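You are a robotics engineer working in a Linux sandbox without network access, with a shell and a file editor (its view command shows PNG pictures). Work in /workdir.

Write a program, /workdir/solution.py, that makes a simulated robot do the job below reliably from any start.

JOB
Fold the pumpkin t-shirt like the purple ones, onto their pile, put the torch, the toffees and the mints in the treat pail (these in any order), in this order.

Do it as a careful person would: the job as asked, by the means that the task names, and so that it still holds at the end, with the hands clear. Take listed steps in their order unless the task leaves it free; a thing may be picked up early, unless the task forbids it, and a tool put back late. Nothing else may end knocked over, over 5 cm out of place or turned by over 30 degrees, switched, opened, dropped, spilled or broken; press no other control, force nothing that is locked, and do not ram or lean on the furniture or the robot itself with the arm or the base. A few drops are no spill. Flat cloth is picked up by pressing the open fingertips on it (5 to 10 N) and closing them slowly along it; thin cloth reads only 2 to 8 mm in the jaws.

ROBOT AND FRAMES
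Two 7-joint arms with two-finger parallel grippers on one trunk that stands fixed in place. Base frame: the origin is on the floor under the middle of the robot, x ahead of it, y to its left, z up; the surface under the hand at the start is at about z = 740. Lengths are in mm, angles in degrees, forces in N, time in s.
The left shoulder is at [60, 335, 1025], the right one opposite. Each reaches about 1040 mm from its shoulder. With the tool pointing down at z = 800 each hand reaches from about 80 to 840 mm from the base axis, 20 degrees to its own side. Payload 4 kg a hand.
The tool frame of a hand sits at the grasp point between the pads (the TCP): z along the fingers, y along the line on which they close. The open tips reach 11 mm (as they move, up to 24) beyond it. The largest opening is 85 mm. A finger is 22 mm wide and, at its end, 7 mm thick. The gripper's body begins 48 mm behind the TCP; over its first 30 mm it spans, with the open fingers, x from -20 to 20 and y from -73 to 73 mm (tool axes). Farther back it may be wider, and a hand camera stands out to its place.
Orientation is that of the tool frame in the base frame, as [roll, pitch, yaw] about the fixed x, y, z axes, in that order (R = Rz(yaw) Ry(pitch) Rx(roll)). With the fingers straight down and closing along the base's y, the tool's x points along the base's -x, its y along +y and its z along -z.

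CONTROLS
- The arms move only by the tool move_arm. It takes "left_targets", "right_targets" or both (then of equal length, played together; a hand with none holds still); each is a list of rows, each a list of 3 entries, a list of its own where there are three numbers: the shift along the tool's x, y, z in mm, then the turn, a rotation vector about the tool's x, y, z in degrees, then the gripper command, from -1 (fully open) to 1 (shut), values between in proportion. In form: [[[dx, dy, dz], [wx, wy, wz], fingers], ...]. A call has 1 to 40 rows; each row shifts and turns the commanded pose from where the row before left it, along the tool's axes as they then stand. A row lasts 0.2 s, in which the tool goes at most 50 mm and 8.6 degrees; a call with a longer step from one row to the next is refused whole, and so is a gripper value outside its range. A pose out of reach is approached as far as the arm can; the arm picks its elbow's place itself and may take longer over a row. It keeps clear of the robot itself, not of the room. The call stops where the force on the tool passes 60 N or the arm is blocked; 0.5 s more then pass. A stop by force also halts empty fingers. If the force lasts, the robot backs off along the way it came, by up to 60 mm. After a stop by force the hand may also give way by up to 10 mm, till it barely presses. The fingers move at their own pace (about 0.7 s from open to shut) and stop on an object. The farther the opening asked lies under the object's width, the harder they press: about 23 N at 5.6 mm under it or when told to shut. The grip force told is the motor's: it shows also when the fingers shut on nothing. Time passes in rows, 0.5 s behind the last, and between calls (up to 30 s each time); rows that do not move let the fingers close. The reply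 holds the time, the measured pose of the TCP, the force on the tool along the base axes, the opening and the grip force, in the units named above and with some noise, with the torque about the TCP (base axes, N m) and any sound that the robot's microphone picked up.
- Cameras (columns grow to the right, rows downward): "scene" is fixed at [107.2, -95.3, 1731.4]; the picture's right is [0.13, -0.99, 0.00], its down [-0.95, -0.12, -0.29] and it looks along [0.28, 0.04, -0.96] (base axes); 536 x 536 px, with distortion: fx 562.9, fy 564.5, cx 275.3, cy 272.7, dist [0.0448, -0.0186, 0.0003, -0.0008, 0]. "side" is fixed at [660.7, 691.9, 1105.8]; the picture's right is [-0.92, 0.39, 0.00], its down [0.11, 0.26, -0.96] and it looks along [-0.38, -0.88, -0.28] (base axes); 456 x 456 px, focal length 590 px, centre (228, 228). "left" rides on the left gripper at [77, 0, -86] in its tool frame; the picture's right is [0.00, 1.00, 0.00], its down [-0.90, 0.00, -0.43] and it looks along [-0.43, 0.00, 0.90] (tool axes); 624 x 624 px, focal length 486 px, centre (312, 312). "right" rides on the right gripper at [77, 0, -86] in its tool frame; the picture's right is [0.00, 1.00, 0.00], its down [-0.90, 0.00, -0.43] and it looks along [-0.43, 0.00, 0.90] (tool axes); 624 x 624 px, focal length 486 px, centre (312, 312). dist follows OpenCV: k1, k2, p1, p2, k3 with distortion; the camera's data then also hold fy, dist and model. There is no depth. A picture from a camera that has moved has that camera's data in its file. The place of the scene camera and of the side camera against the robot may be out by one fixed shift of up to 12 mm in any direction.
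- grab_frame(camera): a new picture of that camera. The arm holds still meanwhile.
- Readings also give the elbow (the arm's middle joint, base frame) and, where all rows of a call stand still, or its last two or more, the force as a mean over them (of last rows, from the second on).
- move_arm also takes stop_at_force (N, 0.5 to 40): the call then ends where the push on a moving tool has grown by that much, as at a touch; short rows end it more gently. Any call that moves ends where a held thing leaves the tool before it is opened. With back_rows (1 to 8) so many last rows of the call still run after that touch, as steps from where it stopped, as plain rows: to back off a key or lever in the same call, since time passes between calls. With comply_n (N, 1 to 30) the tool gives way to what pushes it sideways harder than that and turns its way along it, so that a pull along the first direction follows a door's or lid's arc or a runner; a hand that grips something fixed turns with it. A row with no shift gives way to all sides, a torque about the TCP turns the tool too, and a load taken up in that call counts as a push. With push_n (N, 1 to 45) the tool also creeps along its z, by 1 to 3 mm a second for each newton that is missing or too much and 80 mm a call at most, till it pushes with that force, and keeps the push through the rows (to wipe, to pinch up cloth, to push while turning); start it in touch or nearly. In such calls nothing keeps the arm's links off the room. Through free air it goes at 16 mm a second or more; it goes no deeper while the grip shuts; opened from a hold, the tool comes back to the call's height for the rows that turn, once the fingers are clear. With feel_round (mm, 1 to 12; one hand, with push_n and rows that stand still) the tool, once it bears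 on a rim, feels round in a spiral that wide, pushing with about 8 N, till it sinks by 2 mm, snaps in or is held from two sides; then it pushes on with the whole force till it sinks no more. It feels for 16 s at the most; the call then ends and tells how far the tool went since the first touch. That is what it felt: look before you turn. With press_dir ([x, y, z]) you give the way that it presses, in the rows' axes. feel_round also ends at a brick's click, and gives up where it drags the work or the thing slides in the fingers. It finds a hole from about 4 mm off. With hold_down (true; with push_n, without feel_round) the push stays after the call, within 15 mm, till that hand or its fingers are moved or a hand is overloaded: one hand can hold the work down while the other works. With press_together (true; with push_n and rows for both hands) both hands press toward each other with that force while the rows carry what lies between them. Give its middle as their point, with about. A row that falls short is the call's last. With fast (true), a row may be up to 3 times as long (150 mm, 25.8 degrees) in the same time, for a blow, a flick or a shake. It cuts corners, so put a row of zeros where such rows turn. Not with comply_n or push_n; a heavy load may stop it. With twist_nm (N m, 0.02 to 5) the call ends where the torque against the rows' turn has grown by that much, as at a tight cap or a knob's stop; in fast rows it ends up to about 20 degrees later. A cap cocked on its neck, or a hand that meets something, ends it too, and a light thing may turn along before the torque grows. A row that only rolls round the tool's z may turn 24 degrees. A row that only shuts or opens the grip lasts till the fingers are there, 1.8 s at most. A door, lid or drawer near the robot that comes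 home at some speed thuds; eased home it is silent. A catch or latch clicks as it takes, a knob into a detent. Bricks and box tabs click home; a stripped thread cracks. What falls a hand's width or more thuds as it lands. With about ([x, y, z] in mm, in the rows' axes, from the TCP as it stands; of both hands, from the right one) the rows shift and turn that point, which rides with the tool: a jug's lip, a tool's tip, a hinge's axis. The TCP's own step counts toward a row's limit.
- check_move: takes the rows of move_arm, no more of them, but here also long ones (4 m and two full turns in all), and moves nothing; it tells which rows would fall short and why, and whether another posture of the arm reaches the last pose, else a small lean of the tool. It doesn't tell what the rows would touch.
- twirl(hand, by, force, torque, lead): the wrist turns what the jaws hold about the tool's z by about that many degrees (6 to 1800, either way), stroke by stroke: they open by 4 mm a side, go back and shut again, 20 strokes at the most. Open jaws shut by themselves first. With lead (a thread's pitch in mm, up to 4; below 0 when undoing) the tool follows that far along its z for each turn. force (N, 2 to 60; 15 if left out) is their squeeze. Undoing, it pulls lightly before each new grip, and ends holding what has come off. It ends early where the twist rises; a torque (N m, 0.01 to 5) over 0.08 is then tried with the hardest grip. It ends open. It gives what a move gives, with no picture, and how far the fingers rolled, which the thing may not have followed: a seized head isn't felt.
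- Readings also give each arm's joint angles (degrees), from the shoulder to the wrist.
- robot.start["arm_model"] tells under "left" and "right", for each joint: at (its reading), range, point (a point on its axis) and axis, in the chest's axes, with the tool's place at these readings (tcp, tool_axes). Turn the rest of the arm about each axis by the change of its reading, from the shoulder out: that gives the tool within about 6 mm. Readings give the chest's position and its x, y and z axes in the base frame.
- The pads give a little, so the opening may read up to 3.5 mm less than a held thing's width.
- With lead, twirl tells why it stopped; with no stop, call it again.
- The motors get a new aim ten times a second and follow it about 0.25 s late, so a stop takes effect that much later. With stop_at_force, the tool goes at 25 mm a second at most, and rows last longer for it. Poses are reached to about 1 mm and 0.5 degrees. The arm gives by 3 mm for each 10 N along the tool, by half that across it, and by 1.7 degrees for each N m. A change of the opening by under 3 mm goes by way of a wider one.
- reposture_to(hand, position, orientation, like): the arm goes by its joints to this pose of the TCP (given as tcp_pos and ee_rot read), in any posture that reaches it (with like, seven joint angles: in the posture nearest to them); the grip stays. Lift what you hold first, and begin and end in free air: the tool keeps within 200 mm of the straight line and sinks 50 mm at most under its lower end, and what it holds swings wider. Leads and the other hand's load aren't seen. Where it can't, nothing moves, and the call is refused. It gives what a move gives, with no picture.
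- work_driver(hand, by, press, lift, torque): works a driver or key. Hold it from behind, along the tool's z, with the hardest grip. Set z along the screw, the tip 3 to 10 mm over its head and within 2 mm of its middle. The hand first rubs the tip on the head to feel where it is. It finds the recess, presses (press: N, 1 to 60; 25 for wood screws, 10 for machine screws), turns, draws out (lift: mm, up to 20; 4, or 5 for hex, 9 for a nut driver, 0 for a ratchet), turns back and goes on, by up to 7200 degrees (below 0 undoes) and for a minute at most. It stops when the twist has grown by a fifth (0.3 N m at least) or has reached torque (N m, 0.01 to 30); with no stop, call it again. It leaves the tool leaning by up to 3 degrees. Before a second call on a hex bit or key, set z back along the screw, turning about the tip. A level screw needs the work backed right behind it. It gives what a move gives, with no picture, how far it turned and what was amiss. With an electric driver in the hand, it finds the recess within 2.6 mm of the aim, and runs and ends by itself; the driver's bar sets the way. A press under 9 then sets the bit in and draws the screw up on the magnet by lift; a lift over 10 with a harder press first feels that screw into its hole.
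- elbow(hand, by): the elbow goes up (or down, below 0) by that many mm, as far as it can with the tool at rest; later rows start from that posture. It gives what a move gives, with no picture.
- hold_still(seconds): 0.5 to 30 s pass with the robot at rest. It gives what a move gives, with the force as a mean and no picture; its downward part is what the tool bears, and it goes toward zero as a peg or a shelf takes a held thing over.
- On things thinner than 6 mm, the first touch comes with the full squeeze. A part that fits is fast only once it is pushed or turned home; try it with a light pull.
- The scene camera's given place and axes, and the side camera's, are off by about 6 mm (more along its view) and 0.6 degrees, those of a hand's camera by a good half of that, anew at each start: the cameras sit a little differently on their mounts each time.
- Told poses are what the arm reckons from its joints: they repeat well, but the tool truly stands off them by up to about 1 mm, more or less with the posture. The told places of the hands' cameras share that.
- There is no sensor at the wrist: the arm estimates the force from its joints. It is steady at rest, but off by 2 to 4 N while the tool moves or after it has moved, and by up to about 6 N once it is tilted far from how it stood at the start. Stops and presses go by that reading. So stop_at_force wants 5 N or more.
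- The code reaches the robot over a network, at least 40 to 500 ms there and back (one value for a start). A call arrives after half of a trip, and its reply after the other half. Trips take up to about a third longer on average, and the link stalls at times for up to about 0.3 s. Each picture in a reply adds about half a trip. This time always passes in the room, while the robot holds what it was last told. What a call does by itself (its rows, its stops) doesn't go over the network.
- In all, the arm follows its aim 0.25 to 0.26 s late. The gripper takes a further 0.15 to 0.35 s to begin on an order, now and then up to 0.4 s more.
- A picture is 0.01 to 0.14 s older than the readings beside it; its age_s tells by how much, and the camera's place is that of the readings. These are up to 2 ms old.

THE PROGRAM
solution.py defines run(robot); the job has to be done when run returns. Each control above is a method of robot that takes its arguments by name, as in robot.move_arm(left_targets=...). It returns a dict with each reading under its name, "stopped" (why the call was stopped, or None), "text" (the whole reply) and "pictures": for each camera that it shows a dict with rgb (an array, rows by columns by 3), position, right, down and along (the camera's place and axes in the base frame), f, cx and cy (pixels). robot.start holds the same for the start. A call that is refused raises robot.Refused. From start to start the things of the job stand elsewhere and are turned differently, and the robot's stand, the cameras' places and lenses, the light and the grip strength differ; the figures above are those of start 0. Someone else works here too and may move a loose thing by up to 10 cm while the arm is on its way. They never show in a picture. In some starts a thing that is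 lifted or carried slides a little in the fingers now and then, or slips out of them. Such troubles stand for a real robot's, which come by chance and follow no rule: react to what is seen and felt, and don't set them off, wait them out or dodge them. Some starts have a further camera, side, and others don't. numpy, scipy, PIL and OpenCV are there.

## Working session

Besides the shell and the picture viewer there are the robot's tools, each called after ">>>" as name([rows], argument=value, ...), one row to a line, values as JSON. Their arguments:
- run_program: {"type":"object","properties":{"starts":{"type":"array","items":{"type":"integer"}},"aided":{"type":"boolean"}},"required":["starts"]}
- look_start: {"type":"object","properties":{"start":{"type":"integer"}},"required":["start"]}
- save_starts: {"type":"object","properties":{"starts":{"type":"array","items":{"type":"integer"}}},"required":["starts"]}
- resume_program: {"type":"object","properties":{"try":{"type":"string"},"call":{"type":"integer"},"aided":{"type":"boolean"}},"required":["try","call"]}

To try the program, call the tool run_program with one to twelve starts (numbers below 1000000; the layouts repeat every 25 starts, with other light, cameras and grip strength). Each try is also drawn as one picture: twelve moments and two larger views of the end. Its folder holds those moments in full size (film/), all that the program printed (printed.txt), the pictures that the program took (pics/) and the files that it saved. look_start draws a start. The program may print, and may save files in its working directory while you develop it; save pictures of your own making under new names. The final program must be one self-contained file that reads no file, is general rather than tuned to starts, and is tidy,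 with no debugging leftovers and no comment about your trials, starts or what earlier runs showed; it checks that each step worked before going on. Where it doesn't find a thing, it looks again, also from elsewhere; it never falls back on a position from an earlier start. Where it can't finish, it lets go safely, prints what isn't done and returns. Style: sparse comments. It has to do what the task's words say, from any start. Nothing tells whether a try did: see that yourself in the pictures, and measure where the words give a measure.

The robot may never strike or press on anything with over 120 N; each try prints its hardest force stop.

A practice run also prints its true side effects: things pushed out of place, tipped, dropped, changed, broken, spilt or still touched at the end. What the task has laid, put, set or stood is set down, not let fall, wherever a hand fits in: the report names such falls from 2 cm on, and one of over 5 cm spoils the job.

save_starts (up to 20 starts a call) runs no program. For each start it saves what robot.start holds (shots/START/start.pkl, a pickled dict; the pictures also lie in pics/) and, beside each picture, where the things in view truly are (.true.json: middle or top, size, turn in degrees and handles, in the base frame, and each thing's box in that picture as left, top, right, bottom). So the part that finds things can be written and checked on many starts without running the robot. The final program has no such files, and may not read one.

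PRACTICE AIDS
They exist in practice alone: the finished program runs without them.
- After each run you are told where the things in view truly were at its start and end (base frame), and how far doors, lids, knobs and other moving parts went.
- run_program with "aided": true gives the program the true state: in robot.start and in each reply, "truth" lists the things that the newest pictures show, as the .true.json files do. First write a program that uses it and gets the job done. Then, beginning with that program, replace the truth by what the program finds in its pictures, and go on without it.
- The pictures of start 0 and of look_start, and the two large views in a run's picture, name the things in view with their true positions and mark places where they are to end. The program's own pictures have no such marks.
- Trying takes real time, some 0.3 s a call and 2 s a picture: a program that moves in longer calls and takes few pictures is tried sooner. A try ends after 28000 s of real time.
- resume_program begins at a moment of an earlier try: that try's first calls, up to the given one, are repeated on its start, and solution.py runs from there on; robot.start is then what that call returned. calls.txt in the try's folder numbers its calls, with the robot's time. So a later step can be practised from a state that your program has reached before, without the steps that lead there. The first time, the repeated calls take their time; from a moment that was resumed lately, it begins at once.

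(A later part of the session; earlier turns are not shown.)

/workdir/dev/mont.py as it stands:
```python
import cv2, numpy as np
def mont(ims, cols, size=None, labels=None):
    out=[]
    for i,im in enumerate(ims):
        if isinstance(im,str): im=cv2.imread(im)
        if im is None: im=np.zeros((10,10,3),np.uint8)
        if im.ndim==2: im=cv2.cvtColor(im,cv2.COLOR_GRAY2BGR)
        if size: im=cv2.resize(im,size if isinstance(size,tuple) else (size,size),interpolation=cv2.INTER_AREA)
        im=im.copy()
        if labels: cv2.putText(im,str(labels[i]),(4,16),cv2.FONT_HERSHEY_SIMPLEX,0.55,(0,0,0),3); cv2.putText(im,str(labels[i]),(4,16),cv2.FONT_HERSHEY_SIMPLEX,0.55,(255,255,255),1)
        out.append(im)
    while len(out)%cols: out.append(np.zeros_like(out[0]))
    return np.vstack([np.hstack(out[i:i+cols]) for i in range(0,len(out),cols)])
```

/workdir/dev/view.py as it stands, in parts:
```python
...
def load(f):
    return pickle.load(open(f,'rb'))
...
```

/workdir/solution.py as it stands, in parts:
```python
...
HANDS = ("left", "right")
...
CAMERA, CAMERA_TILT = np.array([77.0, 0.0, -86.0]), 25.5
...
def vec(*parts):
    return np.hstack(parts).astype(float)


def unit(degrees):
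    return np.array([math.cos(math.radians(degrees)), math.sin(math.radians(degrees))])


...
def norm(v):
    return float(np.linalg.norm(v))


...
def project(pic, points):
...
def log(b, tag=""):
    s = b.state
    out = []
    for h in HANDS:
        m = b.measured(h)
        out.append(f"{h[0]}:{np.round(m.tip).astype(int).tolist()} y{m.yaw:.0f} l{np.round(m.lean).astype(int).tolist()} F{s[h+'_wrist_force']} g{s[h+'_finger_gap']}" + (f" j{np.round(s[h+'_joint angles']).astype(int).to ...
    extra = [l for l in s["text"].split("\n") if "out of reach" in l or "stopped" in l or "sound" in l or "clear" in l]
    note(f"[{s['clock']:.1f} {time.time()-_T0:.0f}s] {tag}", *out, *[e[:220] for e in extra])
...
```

>>> run_program(starts=[800,801,802,803,804,805,806,807,808,809,810,811], aided=true)

```text
start 800: the program ran to its end; ended at 44 s after 26 calls; force stops 0; side effects: none; picture: runs/015_start800/film.png
truly, at the start (base frame, mm): pumpkin t-shirt middle [573.0, -347.0, 775.0], its own corners (two of the hem, then the upper outer ends) [[528.0, -357.0, 743.0], [570.0, -359.0, 741.0], [626.0, -414.0, 741.0], [544.0, -247.0, 741.0]], the middle of its top edge [625.0, -327.0, 746.0], 21% lying open; torch middle [402.0, 203.0, 782.0], turned 5.0 degrees; treat pail top [551.0, -10.0, 744.0], turned 165.0 degrees; toffees middle [498.0, 201.0, 755.0], turned -78.0 degrees; mints middle [336.0, 12.0, 752.0], turned 129.0 degrees; treat pail middle [551.0, -10.0, 790.0], turned 165.0 degrees
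truly, at the end (base frame, mm): pumpkin t-shirt middle [573.0, -347.0, 775.0], its own corners (two of the hem, then the upper outer ends) [[528.0, -357.0, 743.0], [570.0, -359.0, 741.0], [626.0, -414.0, 741.0], [544.0, -247.0, 741.0]], the middle of its top edge [625.0, -327.0, 746.0], 21% lying open; torch middle [402.0, 203.0, 782.0], turned 5.0 degrees; treat pail top [551.0, -10.0, 744.0], turned 165.0 degrees; toffees middle [498.0, 201.0, 755.0], turned -78.0 degrees; mints middle [336.0, 12.0, 752.0], turned 129.0 degrees; treat pail middle [551.0, -10.0, 790.0], turned 165.0 degrees; folded t-shirt middle [505.0, -684.0, 771.0], turned -89.0 degrees

start 801: the program crashed; ended at 23 s after 10 calls; force stops 0; side effects: none; picture: runs/015_start801/film.png
truly, at the start (base frame, mm): pumpkin t-shirt middle [569.0, -141.0, 775.0], its own corners (two of the hem, then the upper outer ends) [[525.0, -155.0, 743.0], [566.0, -154.0, 741.0], [628.0, -203.0, 741.0], [530.0, -44.0, 741.0]], the middle of its top edge [618.0, -117.0, 747.0], 21% lying open; torch middle [417.0, 285.0, 782.0], turned -63.0 degrees; treat pail top [701.0, 123.0, 744.0], turned -81.0 degrees; toffees middle [424.0, -4.0, 755.0], turned 31.0 degrees; mints middle [440.0, 135.0, 752.0], turned 91.0 degrees
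truly, at the end (base frame, mm): pumpkin t-shirt middle [569.0, -141.0, 775.0], its own corners (two of the hem, then the upper outer ends) [[525.0, -155.0, 743.0], [566.0, -154.0, 741.0], [628.0, -203.0, 741.0], [530.0, -44.0, 741.0]], the middle of its top edge [618.0, -117.0, 747.0], 21% lying open; torch middle [417.0, 285.0, 782.0], turned -63.0 degrees; treat pail top [701.0, 123.0, 744.0], turned -81.0 degrees; toffees middle [424.0, -4.0, 755.0], turned 31.0 degrees; mints middle [440.0, 135.0, 752.0], turned 91.0 degrees; folded t-shirt middle [555.0, -585.0, 771.0], turned -89.0 degrees
Traceback (most recent call last):
  File "solution.py", line 557, in run
    b.travel({"right": look_pose("right", pile, 430, az("right", pile)), "left": L("treat pail", 400)})
                                                                                 ~^^^^^^^^^^^^^^^^^^^
  File "solution.py", line 556, in <lambda>
    L = lambda n, H: look_pose("left", T[n]["centre"], H, az("left", T[n]["centre"]))
                                       ~^^^
KeyError: 'treat pail'

start 802: the program crashed; ended at 19 s after 10 calls; force stops 0; side effects: none; picture: runs/015_start802/film.png
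truly, at the start (base frame, mm): pumpkin t-shirt middle [625.0, -214.0, 775.0], its own corners (two of the hem, then the upper outer ends) [[586.0, -237.0, 743.0], [626.0, -227.0, 741.0], [696.0, -262.0, 741.0], [567.0, -128.0, 741.0]], the middle of its top edge [669.0, -180.0, 746.0], 21% lying open; torch middle [572.0, 39.0, 782.0], turned 42.0 degrees; treat pail top [716.0, 56.0, 744.0], turned -118.0 degrees; toffees middle [543.0, 297.0, 755.0], turned -171.0 degrees; mints middle [639.0, 216.0, 752.0], turned -67.0 degrees; treat pail middle [716.0, 56.0, 790.0], turned -118.0 degrees
truly, at the end (base frame, mm): pumpkin t-shirt middle [625.0, -214.0, 775.0], its own corners (two of the hem, then the upper outer ends) [[586.0, -237.0, 743.0], [626.0, -227.0, 741.0], [696.0, -262.0, 741.0], [567.0, -128.0, 741.0]], the middle of its top edge [669.0, -180.0, 746.0], 21% lying open; torch middle [572.0, 39.0, 782.0], turned 42.0 degrees; treat pail top [716.0, 56.0, 744.0], turned -118.0 degrees; toffees middle [543.0, 297.0, 755.0], turned -171.0 degrees; mints middle [639.0, 216.0, 752.0], turned -67.0 degrees
Traceback (most recent call last):
  File "solution.py", line 554, in run
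    heap = T["pumpkin t-shirt"]["centre"]; pile = T["folded t-shirt"]["centre"]
                                                  ~^^^^^^^^^^^^^^^^^^
KeyError: 'folded t-shirt'

start 803: the program ran to its end; ended at 49 s after 25 calls; force stops 0; side effects: none; picture: runs/015_start803/film.png
truly, at the start (base frame, mm): pumpkin t-shirt middle [605.0, 165.0, 775.0], its own corners (two of the hem, then the upper outer ends) [[561.0, 153.0, 743.0], [602.0, 152.0, 741.0], [661.0, 100.0, 741.0], [571.0, 264.0, 741.0]], the middle of its top edge [656.0, 187.0, 746.0], 21% lying open; torch middle [495.0, 284.0, 782.0], turned 105.0 degrees; treat pail top [700.0, 426.0, 744.0], turned -107.0 degrees; toffees middle [436.0, 688.0, 755.0], turned 118.0 degrees; mints middle [516.0, 381.0, 752.0], turned -92.0 degrees; treat pail middle [700.0, 426.0, 790.0], turned -107.0 degrees; folded t-shirt middle [555.0, -235.0, 771.0], turned -89.0 degrees; folded t-shirt middle [565.0, -231.0, 750.0], turned -91.0 degrees
truly, at the end (base frame, mm): pumpkin t-shirt middle [605.0, 165.0, 775.0], its own corners (two of the hem, then the upper outer ends) [[561.0, 153.0, 743.0], [602.0, 152.0, 741.0], [661.0, 100.0, 741.0], [571.0, 264.0, 741.0]], the middle of its top edge [656.0, 187.0, 746.0], 21% lying open; torch middle [495.0, 284.0, 782.0], turned 105.0 degrees; treat pail top [700.0, 426.0, 744.0], turned -107.0 degrees; toffees middle [436.0, 688.0, 755.0], turned 118.0 degrees; mints middle [516.0, 381.0, 752.0], turned -92.0 degrees; folded t-shirt middle [555.0, -235.0, 771.0], turned -89.0 degrees

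start 804: the program crashed; ended at 24 s after 10 calls; force stops 0; side effects: none; picture: runs/015_start804/film.png
truly, at the start (base frame, mm): pumpkin t-shirt middle [670.0, -104.0, 775.0], its own corners (two of the hem, then the upper outer ends) [[625.0, -109.0, 743.0], [666.0, -116.0, 741.0], [717.0, -175.0, 741.0], [650.0, -1.0, 741.0]], the middle of its top edge [724.0, -89.0, 746.0], 20% lying open; torch middle [504.0, 169.0, 782.0], turned -8.0 degrees; treat pail top [663.0, 135.0, 744.0], turned 25.0 degrees; toffees middle [606.0, 313.0, 755.0], turned 124.0 degrees; mints middle [464.0, 253.0, 752.0], turned 56.0 degrees; treat pail middle [663.0, 135.0, 790.0], turned 25.0 degrees
truly, at the end (base frame, mm): pumpkin t-shirt middle [670.0, -104.0, 775.0], its own corners (two of the hem, then the upper outer ends) [[625.0, -109.0, 743.0], [666.0, -116.0, 741.0], [717.0, -175.0, 741.0], [650.0, -1.0, 741.0]], the middle of its top edge [724.0, -89.0, 746.0], 20% lying open; torch middle [504.0, 169.0, 782.0], turned -8.0 degrees; treat pail top [663.0, 135.0, 744.0], turned 25.0 degrees; toffees middle [606.0, 313.0, 755.0], turned 124.0 degrees; mints middle [464.0, 253.0, 752.0], turned 56.0 degrees
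Traceback (most recent call last):
  File "solution.py", line 554, in run
    heap = T["pumpkin t-shirt"]["centre"]; pile = T["folded t-shirt"]["centre"]
                                                  ~^^^^^^^^^^^^^^^^^^
KeyError: 'folded t-shirt'

start 805: the program crashed; ended at 30 s after 10 calls; force stops 0; side effects: none; picture: runs/015_start805/film.png
truly, at the start (base frame, mm): pumpkin t-shirt middle [728.0, -419.0, 775.0], its own corners (two of the hem, then the upper outer ends) [[684.0, -433.0, 743.0], [725.0, -432.0, 741.0], [787.0, -481.0, 741.0], [689.0, -322.0, 741.0]], the middle of its top edge [778.0, -395.0, 746.0], 21% lying open; torch middle [489.0, -286.0, 782.0], turned -123.0 degrees; treat pail top [694.0, -152.0, 744.0], turned -92.0 degrees; toffees middle [541.0, 82.0, 755.0], turned -176.0 degrees; mints middle [504.0, -146.0, 752.0], turned 150.0 degrees; treat pail middle [694.0, -152.0, 790.0], turned -92.0 degrees
truly, at the end (base frame, mm): pumpkin t-shirt middle [728.0, -419.0, 775.0], its own corners (two of the hem, then the upper outer ends) [[684.0, -433.0, 743.0], [725.0, -432.0, 741.0], [787.0, -481.0, 741.0], [689.0, -322.0, 741.0]], the middle of its top edge [778.0, -395.0, 746.0], 21% lying open; torch middle [489.0, -286.0, 782.0], turned -123.0 degrees; treat pail top [694.0, -152.0, 744.0], turned -92.0 degrees; toffees middle [541.0, 82.0, 755.0], turned -176.0 degrees; mints middle [504.0, -146.0, 752.0], turned 150.0 degrees
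Traceback (most recent call last):
  File "solution.py", line 554, in run
    heap = T["pumpkin t-shirt"]["centre"]; pile = T["folded t-shirt"]["centre"]
                                                  ~^^^^^^^^^^^^^^^^^^
KeyError: 'folded t-shirt'

start 806: the program crashed; ended at 25 s after 10 calls; force stops 0; side effects: none; picture: runs/015_start806/film.png
truly, at the start (base frame, mm): pumpkin t-shirt middle [561.0, 68.0, 775.0], its own corners (two of the hem, then the upper outer ends) [[521.0, 46.0, 743.0], [561.0, 54.0, 741.0], [630.0, 17.0, 741.0], [505.0, 155.0, 741.0]], the middle of its top edge [605.0, 101.0, 747.0], 21% lying open; torch middle [564.0, 580.0, 782.0], turned 26.0 degrees; treat pail top [722.0, 448.0, 744.0], turned -107.0 degrees; toffees middle [520.0, 297.0, 755.0], turned -96.0 degrees; mints middle [474.0, 512.0, 752.0], turned -8.0 degrees; treat pail middle [722.0, 448.0, 790.0], turned -107.0 degrees
truly, at the end (base frame, mm): pumpkin t-shirt middle [561.0, 68.0, 775.0], its own corners (two of the hem, then the upper outer ends) [[521.0, 46.0, 743.0], [561.0, 54.0, 741.0], [630.0, 17.0, 741.0], [505.0, 155.0, 741.0]], the middle of its top edge [605.0, 101.0, 747.0], 21% lying open; torch middle [564.0, 580.0, 782.0], turned 26.0 degrees; treat pail top [722.0, 448.0, 744.0], turned -107.0 degrees; toffees middle [520.0, 297.0, 755.0], turned -96.0 degrees; mints middle [474.0, 512.0, 752.0], turned -8.0 degrees
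Traceback (most recent call last):
  File "solution.py", line 554, in run
    heap = T["pumpkin t-shirt"]["centre"]; pile = T["folded t-shirt"]["centre"]
                                                  ~^^^^^^^^^^^^^^^^^^
KeyError: 'folded t-shirt'

start 807: the program ran to its end; ended at 44 s after 25 calls; force stops 0; side effects: none; picture: runs/015_start807/film.png
truly, at the start (base frame, mm): pumpkin t-shirt middle [547.0, -256.0, 775.0], its own corners (two of the hem, then the upper outer ends) [[503.0, -244.0, 743.0], [538.0, -265.0, 741.0], [563.0, -340.0, 741.0], [566.0, -153.0, 741.0]], the middle of its top edge [602.0, -262.0, 746.0], 20% lying open; torch middle [327.0, 178.0, 782.0], turned 152.0 degrees; treat pail top [627.0, 197.0, 744.0], turned -98.0 degrees; toffees middle [431.0, 145.0, 755.0], turned 169.0 degrees; mints middle [520.0, 11.0, 752.0], turned 24.0 degrees; treat pail middle [627.0, 197.0, 790.0], turned -98.0 degrees
truly, at the end (base frame, mm): pumpkin t-shirt middle [547.0, -256.0, 775.0], its own corners (two of the hem, then the upper outer ends) [[503.0, -244.0, 743.0], [538.0, -265.0, 741.0], [563.0, -340.0, 741.0], [566.0, -153.0, 741.0]], the middle of its top edge [602.0, -262.0, 746.0], 20% lying open; torch middle [327.0, 178.0, 782.0], turned 152.0 degrees; treat pail top [627.0, 197.0, 744.0], turned -98.0 degrees; toffees middle [431.0, 145.0, 755.0], turned 169.0 degrees; mints middle [520.0, 11.0, 752.0], turned 24.0 degrees; folded t-shirt middle [505.0, -584.0, 771.0], turned -89.0 degrees; folded t-shirt middle [515.0, -580.0, 750.0], turned -91.0 degrees

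start 808: the program ran to its end; ended at 49 s after 27 calls; force stops 0; side effects: none; picture: runs/015_start808/film.png
truly, at the start (base frame, mm): pumpkin t-shirt middle [503.0, -121.0, 775.0], its own corners (two of the hem, then the upper outer ends) [[464.0, -145.0, 743.0], [504.0, -135.0, 741.0], [574.0, -169.0, 741.0], [444.0, -36.0, 741.0]], the middle of its top edge [547.0, -87.0, 747.0], 21% lying open; torch middle [258.0, 202.0, 782.0], turned 54.0 degrees; treat pail top [575.0, 238.0, 744.0], turned -56.0 degrees; toffees middle [423.0, 314.0, 755.0], turned 164.0 degrees; mints middle [354.0, 158.0, 752.0], turned -36.0 degrees; treat pail middle [575.0, 238.0, 790.0], turned -56.0 degrees
truly, at the end (base frame, mm): pumpkin t-shirt middle [503.0, -121.0, 775.0], its own corners (two of the hem, then the upper outer ends) [[464.0, -145.0, 743.0], [504.0, -135.0, 741.0], [574.0, -169.0, 741.0], [444.0, -36.0, 741.0]], the middle of its top edge [547.0, -87.0, 747.0], 21% lying open; torch middle [258.0, 202.0, 782.0], turned 54.0 degrees; treat pail top [575.0, 238.0, 744.0], turned -56.0 degrees; toffees middle [423.0, 314.0, 755.0], turned 164.0 degrees; mints middle [354.0, 158.0, 752.0], turned -36.0 degrees; folded t-shirt middle [455.0, -435.0, 771.0], turned -89.0 degrees; folded t-shirt middle [465.0, -431.0, 750.0], turned -91.0 degrees

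start 809: the program crashed; ended at 23 s after 10 calls; force stops 0; side effects: none; picture: runs/015_start809/film.png
truly, at the start (base frame, mm): pumpkin t-shirt middle [607.0, -246.0, 775.0], its own corners (two of the hem, then the upper outer ends) [[563.0, -259.0, 743.0], [604.0, -259.0, 741.0], [664.0, -309.0, 741.0], [570.0, -148.0, 741.0]], the middle of its top edge [657.0, -223.0, 746.0], 20% lying open; torch middle [438.0, 146.0, 782.0], turned -3.0 degrees; treat pail top [689.0, 166.0, 744.0], turned -126.0 degrees; toffees middle [471.0, 284.0, 755.0], turned 118.0 degrees; mints middle [474.0, -47.0, 752.0], turned -127.0 degrees; treat pail middle [689.0, 166.0, 790.0], turned -126.0 degrees
truly, at the end (base frame, mm): pumpkin t-shirt middle [607.0, -246.0, 775.0], its own corners (two of the hem, then the upper outer ends) [[563.0, -259.0, 743.0], [604.0, -259.0, 741.0], [664.0, -309.0, 741.0], [570.0, -148.0, 741.0]], the middle of its top edge [657.0, -223.0, 746.0], 20% lying open; torch middle [438.0, 146.0, 782.0], turned -3.0 degrees; treat pail top [689.0, 166.0, 744.0], turned -126.0 degrees; toffees middle [471.0, 284.0, 755.0], turned 118.0 degrees; mints middle [474.0, -47.0, 752.0], turned -127.0 degrees
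Traceback (most recent call last):
  File "solution.py", line 554, in run
    heap = T["pumpkin t-shirt"]["centre"]; pile = T["folded t-shirt"]["centre"]
                                                  ~^^^^^^^^^^^^^^^^^^
KeyError: 'folded t-shirt'

start 810: the program ran to its end; ended at 40 s after 25 calls; force stops 0; side effects: none; picture: runs/015_start810/film.png
truly, at the start (base frame, mm): pumpkin t-shirt middle [496.0, -272.0, 775.0], its own corners (two of the hem, then the upper outer ends) [[451.0, -284.0, 743.0], [492.0, -285.0, 741.0], [551.0, -337.0, 741.0], [461.0, -173.0, 741.0]], the middle of its top edge [546.0, -250.0, 746.0], 20% lying open; torch middle [430.0, 91.0, 782.0], turned -24.0 degrees; treat pail top [594.0, 55.0, 744.0], turned -111.0 degrees; toffees middle [335.0, 144.0, 755.0], turned 133.0 degrees; mints middle [431.0, 10.0, 752.0], turned 124.0 degrees; treat pail middle [594.0, 55.0, 790.0], turned -111.0 degrees
truly, at the end (base frame, mm): pumpkin t-shirt middle [496.0, -272.0, 775.0], its own corners (two of the hem, then the upper outer ends) [[451.0, -284.0, 743.0], [492.0, -285.0, 741.0], [551.0, -337.0, 741.0], [461.0, -173.0, 741.0]], the middle of its top edge [546.0, -250.0, 746.0], 20% lying open; torch middle [430.0, 91.0, 782.0], turned -24.0 degrees; treat pail top [594.0, 55.0, 744.0], turned -111.0 degrees; toffees middle [335.0, 144.0, 755.0], turned 133.0 degrees; mints middle [431.0, 10.0, 752.0], turned 124.0 degrees

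start 811: the program ran to its end; ended at 46 s after 24 calls; force stops 0; side effects: none; picture: runs/015_start811/film.png
truly, at the start (base frame, mm): pumpkin t-shirt middle [474.0, -386.0, 775.0], its own corners (two of the hem, then the upper outer ends) [[428.0, -389.0, 743.0], [469.0, -398.0, 741.0], [516.0, -461.0, 741.0], [460.0, -283.0, 741.0]], the middle of its top edge [528.0, -375.0, 747.0], 21% lying open; torch middle [362.0, 15.0, 782.0], turned -15.0 degrees; treat pail top [441.0, -157.0, 744.0], turned 89.0 degrees; toffees middle [521.0, -9.0, 755.0], turned 25.0 degrees; mints middle [280.0, -99.0, 752.0], turned 177.0 degrees; treat pail middle [441.0, -157.0, 790.0], turned 89.0 degrees; folded t-shirt middle [455.0, -735.0, 771.0], turned -89.0 degrees
truly, at the end (base frame, mm): pumpkin t-shirt middle [474.0, -386.0, 775.0], its own corners (two of the hem, then the upper outer ends) [[428.0, -389.0, 743.0], [469.0, -398.0, 741.0], [516.0, -461.0, 741.0], [460.0, -283.0, 741.0]], the middle of its top edge [528.0, -375.0, 747.0], 21% lying open; torch middle [362.0, 15.0, 782.0], turned -15.0 degrees; treat pail top [441.0, -157.0, 744.0], turned 89.0 degrees; toffees middle [521.0, -9.0, 755.0], turned 25.0 degrees; mints middle [280.0, -99.0, 752.0], turned 177.0 degrees; treat pail middle [441.0, -157.0, 790.0], turned 89.0 degrees
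```

```bash
cd /workdir; cut -c1-300 runs/015_start800/log.txt | grep -v truth | head -20; python3 - <<'EOF'
import sys; sys.path.insert(0,'/workdir/dev')
from view import *
ims=[];lab=[]
for r in ['015_start800','015_start802','015_start805']:
    for i,f in enumerate(sorted(glob.glob(f'runs/{r}/v*pkl'))):
        d=load(f); ims.append(d['pic']['rgb'][...,::-1]); lab.append(r[-3:]+' '+os.path.basename(f)[1:-4])
cv2.imwrite('viz/m.png',mont(ims,6,260,lab))
EOF
```

```text
[5.4 7s] settle l:[426, 600, 1166] y-0 l[28, 0] F[-0.6, -0.8, -0.3] g85.3 j[-78,5,-28,83,-20,75,53] r:[476, -261, 1062] y180 l[0, 0] F[-0.6, -0.8, -0.3] g85.3 j[-31,27,-66,80,24,88,148]
[10.9 14s] settle l:[426, 600, 1166] y-0 l[28, 0] F[0.2, 0.8, 0.5] g85.3 j[-78,5,-28,83,-20,75,53] r:[425, -680, 1167] y0 l[28, 0] F[-0.3, -0.3, 1.1] g85.3 j[-81,15,-30,72,-15,78,54]
[11.6 16s]  l:[426, 600, 1166] y-0 l[28, 0] F[-0.4, 0.2, 0.5] g85.3 j[-78,5,-28,83,-20,75,53] r:[425, -680, 1167] y0 l[28, 0] F[-0.9, -0.5, 1.2] g85.3 j[-81,15,-30,72,-15,78,54]
[15.2 25s] settle l:[498, 412, 1168] y-90 l[8, -32] F[-0.1, 0.2, -0.1] g85.3 j[-57,28,-46,60,-13,100,103] r:[425, -680, 1167] y0 l[28, 0] F[-1.0, -0.9, 0.2] g85.3 j[-81,15,-30,72,-15,78,54]
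[18.5 29s]  l:[498, 412, 1167] y-90 l[8, -32] F[0.1, -0.4, -0.7] g85.3 j[-57,28,-46,60,-13,100,103] r:[465, -466, 1169] y90 l[12, 31] F[-0.4, -0.6, 1.4] g85.3 j[-71,28,-53,64,-12,99,110]
[23.6 38s]  l:[481, 40, 1007] y-35 l[21, -15] F[-0.1, -0.1, 0.8] g85.3 j[4,15,-37,102,16,42,-13] r:[443, -626, 1038] y-37 l[21, -15] F[-0.4, -2.3, -0.7] g85.3 j[-58,7,-22,103,4,45,-3]
[25.6 44s]  l:[354, 222, 911] y-21 l[18, -7] F[-0.1, -0.6, -1.9] g85.3 j[-13,-3,-30,137,-7,26,9] r:[443, -625, 1038] y-37 l[21, -15] F[-1.1, -1.1, 0.3] g85.3 j[-58,7,-22,103,4,45,-3]
[28.8 50s] settle l:[431, 222, 907] y-17 l[24, -8] F[0.7, -0.4, 1.2] g85.3 j[-30,9,-50,133,24,17,-22] r:[443, -626, 1038] y-37 l[21, -15] F[-1.8, -1.2, -1.0] g85.3 j[-58,7,-22,103,4,45,-3]
[29.6 52s]  l:[431, 222, 907] y-17 l[24, -8] F[0.7, 0.7, 0.7] g85.3 j[-30,9,-50,132,24,17,-22] r:[443, -626, 1038] y-37 l[21, -15] F[-1.9, -1.0, -1.1] g85.3 j[-58,7,-22,103,4,45,-3]
[32.9 57s] settle l:[290, 65, 908] y-49 l[17, -19] F[-0.2, 0.8, 0.5] g85.3 j[18,1,-31,138,1,16,0] r:[443, -626, 1038] y-37 l[21, -15] F[-1.2, -1.7, -1.0] g85.3 j[-58,7,-22,103,4,45,-3]
[33.7 58s]  l:[291, 65, 908] y-49 l[17, -19] F[0.1, 1.1, 0.8] g85.3 j[18,1,-31,138,1,16,0] r:[443, -626, 1038] y-37 l[21, -15] F[-1.0, -2.0, -1.1] g85.3 j[-58,7,-22,103,4,45,-3]
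[39.6 66s] settle l:[498, 412, 1167] y-90 l[8, -32] F[-1.1, -0.6, -0.4] g85.3 j[-57,28,-44,61,-14,100,103] r:[443, -626, 1038] y-37 l[21, -15] F[-1.1, -1.5, -1.0] g85.3 j[-58,7,-22,103,4,45,-3]
[40.4 68s]  l:[498, 411, 1167] y-90 l[8, -32] F[-1.1, -1.2, -0.2] g85.3 j[-57,28,-44,61,-14,100,103] r:[443, -626, 1038] y-37 l[21, -15] F[-1.0, -1.7, -0.8] g85.3 j[-58,7,-22,103,4,45,-3]
[42.7 71s] settle l:[498, 411, 1167] y-90 l[8, -32] F[1.9, -0.7, 0.5] g85.3 j[-57,28,-44,61,-14,100,103] r:[483, -345, 1037] y-1 l[26, -1] F[-1.2, 0.1, 1.0] g85.3 j[-39,-2,-35,111,-3,44,4]
[43.5 72s]  l:[498, 411, 1167] y-90 l[8, -32] F[1.4, -0.9, 1.4] g85.3 j[-57,28,-44,61,-14,100,103] r:[483, -345, 1037] y-1 l[26, -1] F[-1.0, -0.3, 0.3] g85.3 j[-39,-2,-35,111,-3,44,4]
```

View /workdir/viz/m.png

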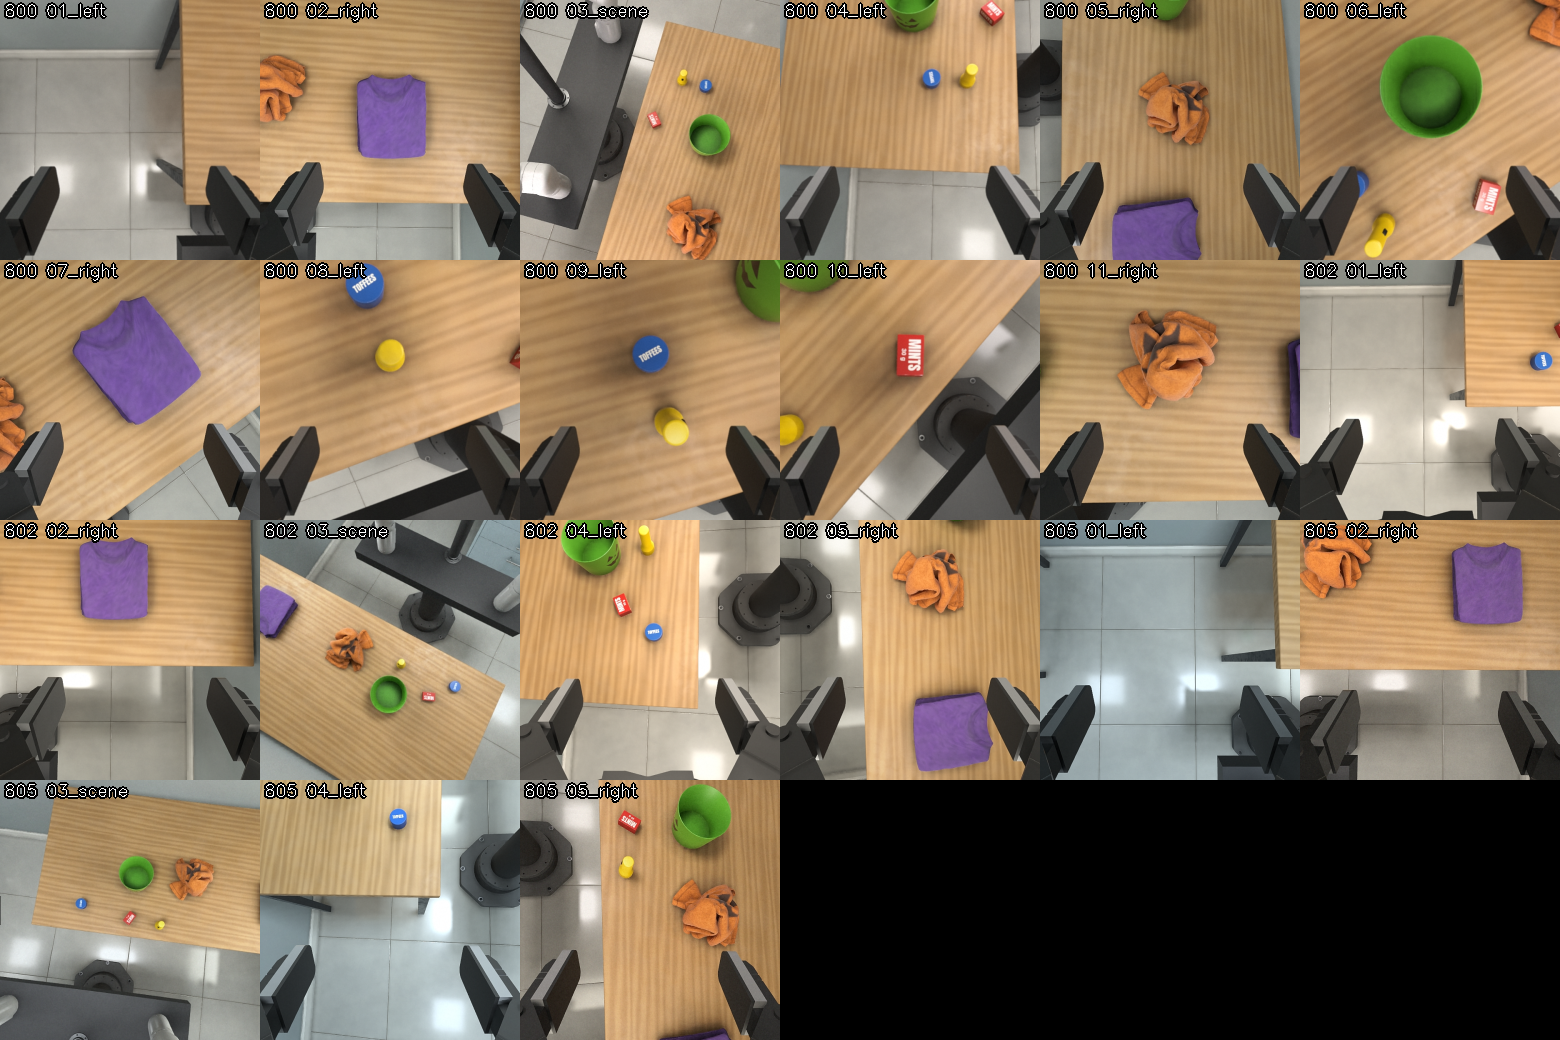

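```bash
cd /workdir; python3 - <<'EOF'
import sys; sys.path.insert(0,'/workdir/dev')
from view import *
ims=[]
for r,n in [('015_start800','v08_left'),('015_start803','v11_right'),('015_start805','v01_left')]:
    im=load(f'runs/{r}/{n}.pkl')['pic']['rgb'][...,::-1]
    g=(255*(im/255.)**0.6).astype(np.uint8)
    ims.append(cv2.resize(g[370:624,:],None,fx=1.25,fy=1.25))
a=np.vstack(ims)
o=[]
for r,n,box in [('015_start800','v06_left',(430,620,100,290)),('015_start800','v09_left',(300,490,270,460)),('015_start800','v06_left',(60,360,160,460))]:
    im=load(f'runs/{r}/{n}.pkl')['pic']['rgb'][...,::-1]
    o.append(im[box[0]:box[1],box[2]:box[3]])
for s in (1,5,8):
    o.append(cv2.imread(f'shots/{s}/pics/000_side.png'))
b=mont(o,2,318)
cv2.imwrite('viz/m.png',np.hstack([a,b[:a.shape[0]] if b.shape[0]>=a.shape[0] else np.pad(b,((0,a.shape[0]-b.shape[0]),(0,0),(0,0)))]))
EOF
```

```text
(no output)
```

View /workdir/viz/m.png

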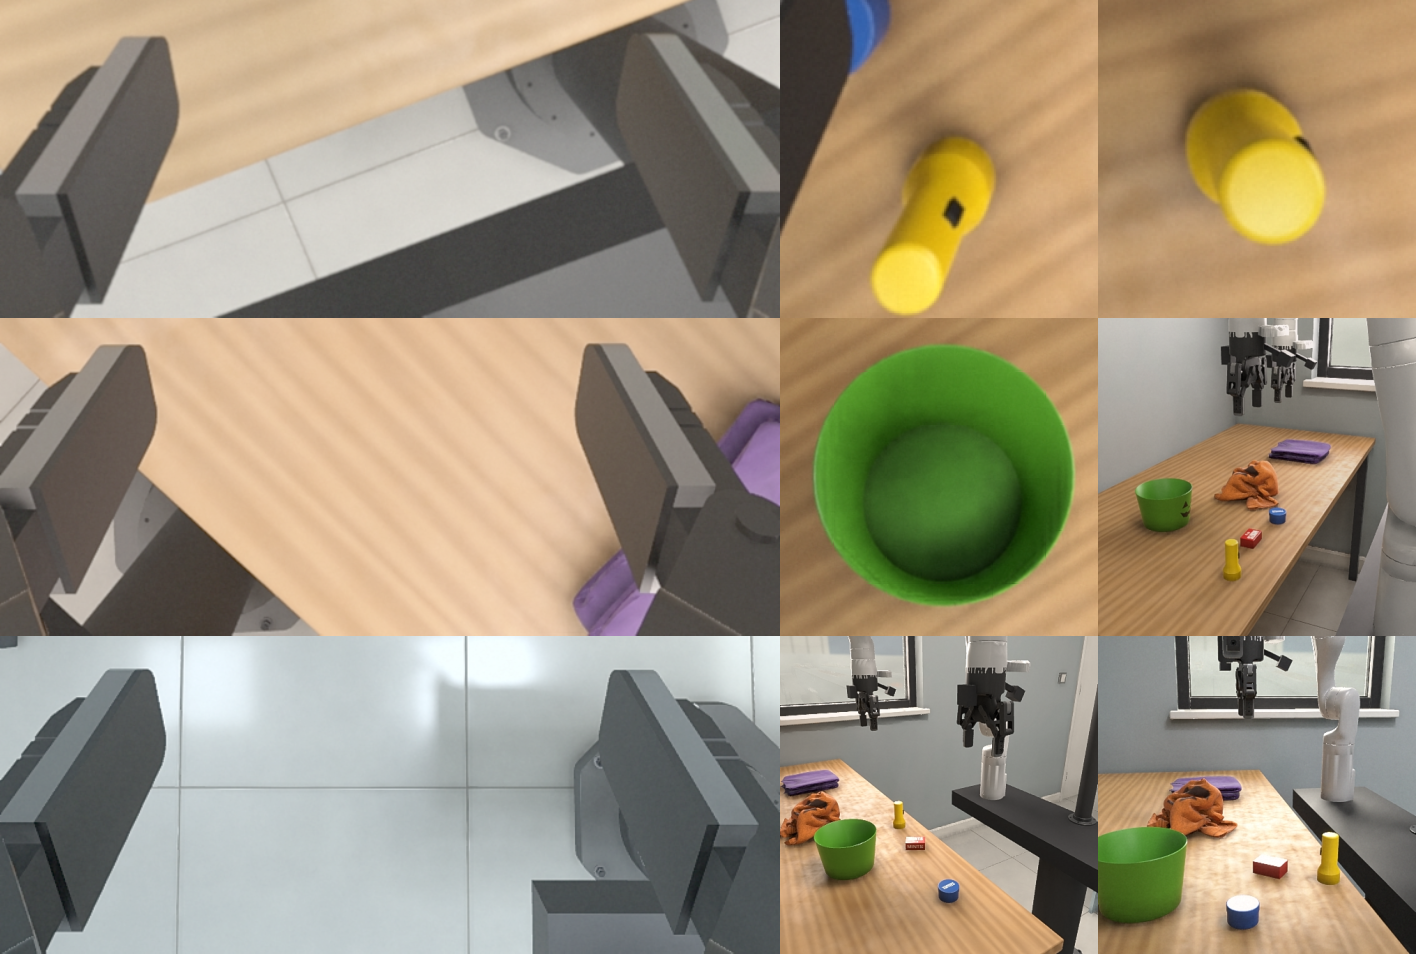

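```bash
cd /workdir; cat > dev/t_cal.py <<'EOF'
import sys,os,glob,pickle; os.chdir('/tmp'); sys.path.insert(0,'/workdir'); sys.path.insert(0,'/workdir/dev')
from solution import *
from mont import mont
def mount_shift(pic, gap=85.3, P=(11.0, 11.0, 7.0)):
    hw, tz, th = P
    inner = gap / 2
    corners = [(hw, inner + th, tz - 14), (hw, inner + th, tz), (hw, inner, tz), (-hw, inner, tz), (-hw, inner, tz - 14)]
    steps = np.linspace(0.2, 0.8, 8)[:, None]
    c, s = unit(CAMERA_TILT)
    model = {"position": CAMERA, "right": vec(0, 1, 0), "down": vec(-c, 0, -s), "along": vec(-s, 0, c), "f": pic["f"], "cx": pic["cx"], "cy": pic["cy"]}
    grey = cv2.GaussianBlur(np.log(pic["rgb"].max(-1).astype(np.float32) + 10), (0, 0), 1.2)
    points, outward = [], []
    for side in (1, -1):
        line = np.array(corners) * [1, side, 1]
        for a, b in zip(line, line[1:]):
            du, dv = project(model, b) - project(model, a)
            points += list(a + (b - a) * steps)
            outward += [side * vec(-dv, du) / math.hypot(du, dv)] * len(steps)
    points, outward = np.array(points), np.array(outward)
    def contrast(shifts):
        px = project(model, points - shifts[:, None]).astype(np.float32)
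        at = lambda k: cv2.remap(grey, (px + k * outward).astype(np.float32), None, cv2.INTER_LINEAR)
        return np.clip(at(2) - at(-2), -0.2, 0.5).mean(1)
    best = np.zeros(3)
    for span, n in ((9, 25), (0.8, 9)):
        grid = best + np.stack(np.meshgrid(*[np.linspace(-span, span, n)] * 3), -1).reshape(-1, 3)
        score = contrast(grid)
        best = grid[score.argmax()]
    return best, score.max(), project(model, points - best)
if __name__ == "__main__":
    res = {}
    ims = []
    for f in sorted(glob.glob('/workdir/runs/015*/v*pkl')):
        if 'scene' in f: continue
        d = pickle.load(open(f, 'rb')); h = f.split('_')[-1][:-4]
        s, sc, px = mount_shift(d['pic'])
        res.setdefault((f.split('/')[-2], h), []).append(vec(s, sc))
        if len(ims) < 4:
            im = d['pic']['rgb'][..., ::-1].copy()
            im = cv2.resize(im[370:520], None, fx=2.4, fy=2.4)
            for u, v in px: cv2.circle(im, (int((u + .5) * 2.4), int((v + .5 - 370) * 2.4)), 1, (0, 0, 255), -1)
            ims.append(im)
    for k, v in res.items(): print(k, np.round(np.median(v, 0), 1), np.round(np.ptp(v, axis=0), 2), len(v))
    print(np.mean([np.median(v, 0) for v in res.values()], 0), np.std([np.median(v, 0) for v in res.values()], 0))
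    cv2.imwrite('/workdir/viz/m.png', np.vstack(ims[:3]))
EOF
python3 dev/t_cal.py
```

```text
('015_start800', 'left') [-1.5 -1.5  5.7  0.3] [5.65 2.65 7.15 0.16] 6
('015_start800', 'right') [ 0.1 -1.8  0.1  0.4] [0.15 0.   0.2  0.08] 4
('015_start801', 'left') [ 1.4  0.7 -2.4  0.3] [3.95 2.05 4.85 0.08] 2
('015_start801', 'right') [1.7 2.4 1.  0.3] [3.35 2.25 3.7  0.07] 2
('015_start802', 'left') [ 1.4  0.6 -6.9  0.3] [1.25 0.4  1.1  0.15] 2
('015_start802', 'right') [-1.5 -4.7 -2.2  0.3] [3.7  2.25 4.5  0.03] 2
('015_start803', 'left') [-0.6  1.3  0.8  0.4] [0.75 0.2  1.   0.11] 6
('015_start803', 'right') [0.2 5.  0.6 0.4] [1.85 0.75 1.95 0.17] 4
('015_start804', 'left') [0.1 0.6 4.9 0.3] [2.5  0.6  0.45 0.09] 2
('015_start804', 'right') [ 5.4 -1.4  1.8  0.3] [5.4  2.45 3.9  0.02] 2
('015_start805', 'left') [-1.9  1.7  3.4  0.3] [1.15 0.   1.55 0.07] 2
('015_start805', 'right') [ 5.   0.6 -0.1  0.3] [2.4  0.75 0.6  0.03] 2
('015_start806', 'left') [ 1.4  4.9 -3.4  0.3] [1.5  0.   1.5  0.17] 2
('015_start806', 'right') [ 3.8  0.5 -6.3  0.3] [3.8  2.05 4.75 0.13] 2
('015_start807', 'left') [ 0.3 -4.   7.2  0.3] [5.3  2.45 6.25 0.13] 6
('015_start807', 'right') [ 0.6 -0.8 -1.2  0.4] [0.   0.   0.2  0.08] 4
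('015_start808', 'left') [ 1.5 -1.5 -3.8  0.3] [4.85 2.45 6.25 0.21] 6
('015_start808', 'right') [-1.9 -0.6 -1.7  0.4] [0.9  0.35 1.25 0.12] 4
('015_start809', 'left') [-2.7 -2.1  3.6  0.3] [1.65 0.35 0.4  0.09] 2
('015_start809', 'right') [ 3.8 -4.1 -0.2  0.3] [1.9  0.2  0.05 0.04] 2
('015_start810', 'left') [ 3.2 -1.  -6.1  0.3] [2.1  0.75 2.1  0.25] 6
('015_start810', 'right') [ 1.5  2.  -3.6  0.4] [0.2 0.2 0.2 0.1] 4
('015_start811', 'left') [-2.  -3.   2.6  0.3] [5.1  2.85 7.95 0.19] 6
('015_start811', 'right') [ 1.3 -3.8  3.8  0.4] [4.3  2.05 4.3  0.15] 4
[ 0.84479167 -0.40104167 -0.10625     0.32010014] [2.17557439 2.54019232 3.74705614 0.0347219 ]
```

View /workdir/viz/m.png

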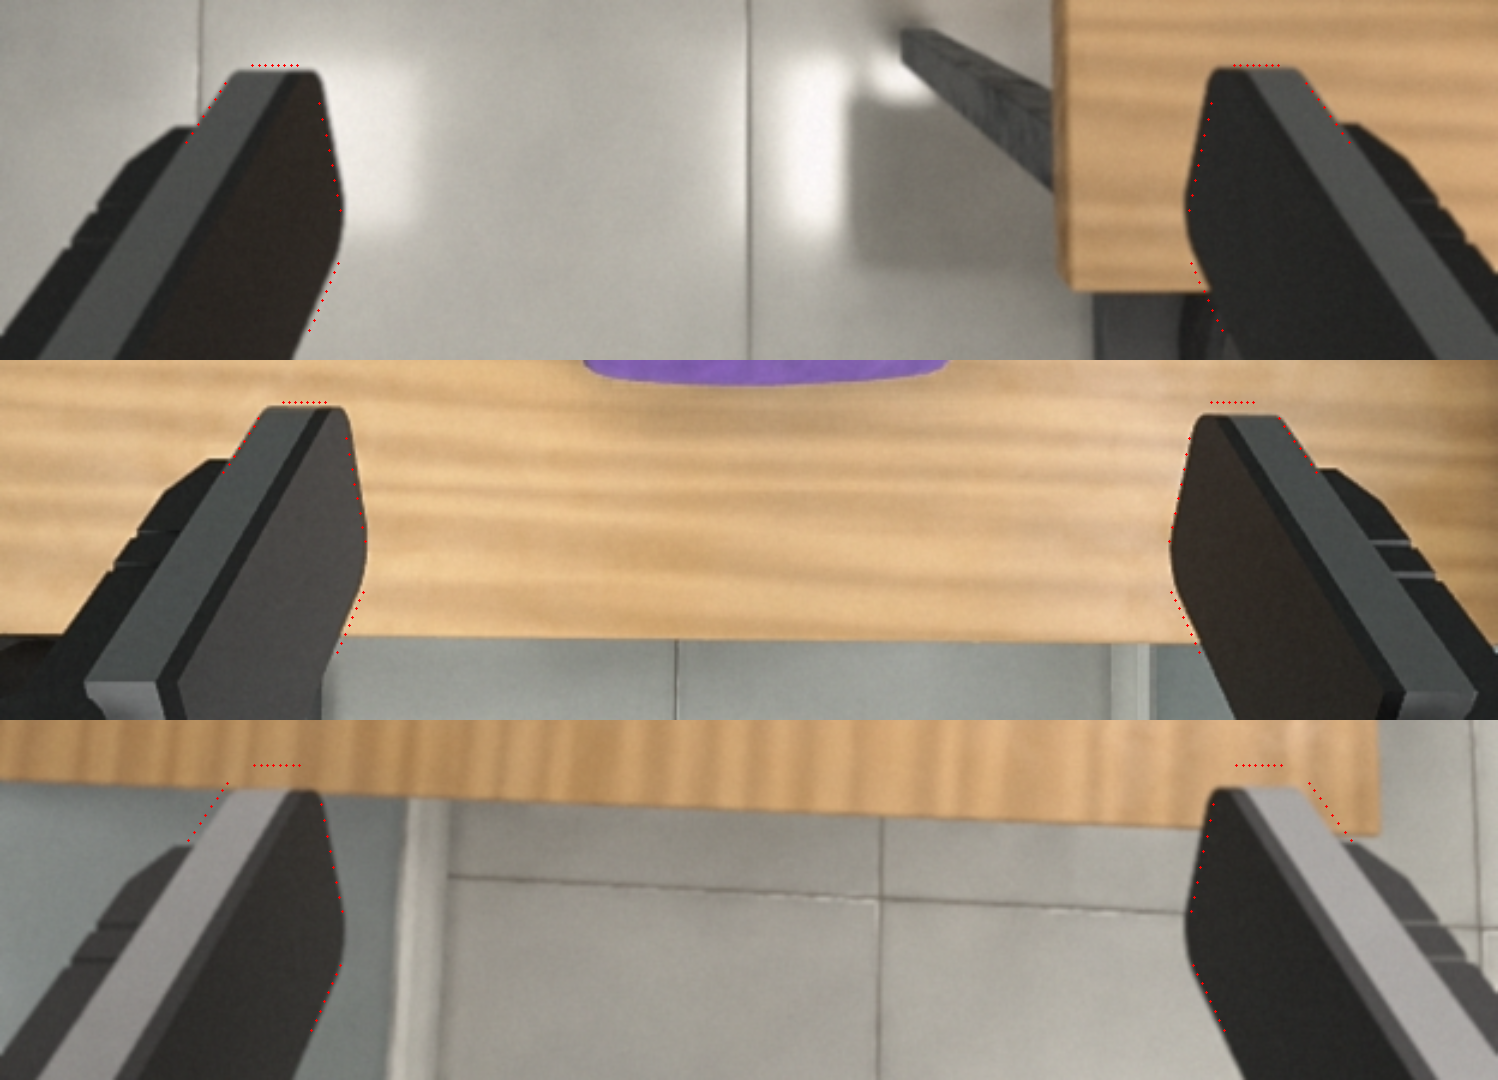

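```bash
cd /workdir; cat > dev/t_cal.py <<'EOF'
import sys,os,glob,pickle,json; os.chdir('/tmp'); sys.path.insert(0,'/workdir'); sys.path.insert(0,'/workdir/dev')
from solution import *
from mont import mont
# edges of an open fingertip in its hand's picture, in pixels from the tip's inner corner
EDGES = [((-28, -0.5), (-5, -0.5)), ((1.5, 8), (9.5, 50)), ((6, 78), (-6, 108))]
def fingertips(pic):
    rgb = cv2.GaussianBlur(np.sqrt(pic["rgb"].astype(np.float32)), (0, 0), 1.0)
    found = []
    for side in (-1, 1):
        points, across = [], []
        for a, b in np.array(EDGES, float) * [-side, 1]:
            points += list(np.linspace(a, b, 10))
            across += [vec(a[1] - b[1], b[0] - a[0]) / norm(b - a)] * 10
        corners = vec(pic["cx"] + side * 181, 397) + np.mgrid[-36:36:0.5, -36:36:0.5].reshape(2, -1).T
        at = lambda k: cv2.remap(rgb, (corners[:, None] + points + k * np.array(across)).astype(np.float32), None, cv2.INTER_LINEAR)
        score = np.sqrt(np.linalg.norm(at(1.5) - at(-1.5), axis=-1)).mean(1)
        found.append(vec(corners[score.argmax()], score.max()))
    return np.array(found)
if __name__ == "__main__":
    res = {}; pics = {}
    for f in sorted(glob.glob('/workdir/runs/015*/v*pkl')):
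        if 'scene' in f: continue
        d = pickle.load(open(f, 'rb')); h = f.split('_')[-1][:-4]
        k = (f.split('/')[-2], h)
        res.setdefault(k, []).append(fingertips(d['pic']).ravel()); pics.setdefault(k, []).append((d['pic'], d['s'].get('truth') or []))
    for s in range(25):
        st = pickle.load(open(f'/workdir/shots/{s}/start.pkl', 'rb'))
        for h in HANDS:
            if st[h + '_finger_gap'] < 84: continue
            res[s, h] = [fingertips(st['pictures'][h]).ravel()]
            pics[s, h] = [(st['pictures'][h], json.load(open(f'/workdir/shots/{s}/pics/000_{h}.true.json'))['things'])]
    for k, v in res.items():
        if len(v) > 2: print(k, np.round(np.median(v, 0), 1), np.round(np.ptp(v, axis=0), 2), len(v))
    M = np.array([np.median(v, 0) for v in res.values()])
    print(len(M), M.mean(0), np.median(M, 0), M.std(0))
    print('half', np.std((M[:, 3] - M[:, 0]) / 2), 'roll', np.std(M[:, 4] - M[:, 1]), np.sort(np.round(M[:, 4] - M[:, 1], 1)))
    pickle.dump((res, pics), open('/tmp/cal.pkl', 'wb'))
EOF
python3 dev/t_cal.py
```

```text
('015_start800', 'left') [133.  399.    2.3 503.8 398.    2.4] [0.5  1.   1.13 1.   1.5  1.48] 6
('015_start800', 'right') [142.8 389.    2.5 498.  392.    2.7] [0.5  0.   0.31 0.   0.5  0.67] 4
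('015_start803', 'left') [127.5 391.    2.9 484.5 388.    2.5] [0.   0.   0.82 0.5  0.   0.53] 6
('015_start803', 'right') [114.5 391.    2.3 469.  390.    2.2] [0.5  0.   0.46 0.5  0.   1.2 ] 4
('015_start807', 'left') [142.  412.    2.7 516.5 411.    2.4] [0.5  0.   1.14 0.   1.   1.05] 6
('015_start807', 'right') [140.  387.    2.4 490.  387.8   2.4] [0.5  0.5  0.22 0.5  1.   0.63] 4
('015_start808', 'left') [146.5 385.2   2.4 490.  384.2   2.2] [1.   1.   0.73 1.   1.5  0.79] 6
('015_start808', 'right') [137.5 379.    2.5 490.  377.8   2.3] [0.   0.5  0.69 0.5  0.5  0.83] 4
('015_start810', 'left') [147.2 386.    2.1 484.2 386.5   2. ] [0.5  1.   1.02 3.5  6.5  0.56] 6
('015_start810', 'right') [132.  385.5   2.3 475.5 385.    2.6] [0.5  1.   0.3  0.5  0.5  0.56] 4
('015_start811', 'left') [141.5 393.    2.3 507.5 392.    2.3] [0.   0.   1.03 0.5  1.   1.43] 6
('015_start811', 'right') [145.5 404.    2.8 509.5 405.    2.8] [0.   0.   0.53 0.5  0.   0.75] 4
74 [134.19932432 392.80405405   2.28770942 489.47972973 392.94594595
   2.23331912] [133.375      391.25         2.30025023 487.25       392.
   2.24404544] [10.27304428  8.53285287  0.2556579  10.01474898  8.78028257  0.24696442]
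half 5.032451812257659 roll 1.9508665265796252 [-8.5 -3.5 -3.  -2.  -2.  -2.  -1.8 -1.5 -1.5 -1.5 -1.2 -1.  -1.  -1.
 -1.  -1.  -1.  -1.  -1.  -1.  -1.  -1.  -1.  -1.  -1.  -0.5 -0.5  0.
  0.   0.   0.   0.   0.   0.   0.   0.   0.   0.   0.   0.   0.   0.
  0.   0.   0.   0.2  0.2  0.5  0.5  0.8  1.   1.   1.   1.   1.   1.
  1.   1.   1.   2.   2.   2.   2.   2.   2.   2.   2.5  2.8  3.   3.
  3.   3.5  5.5  5.5]
```

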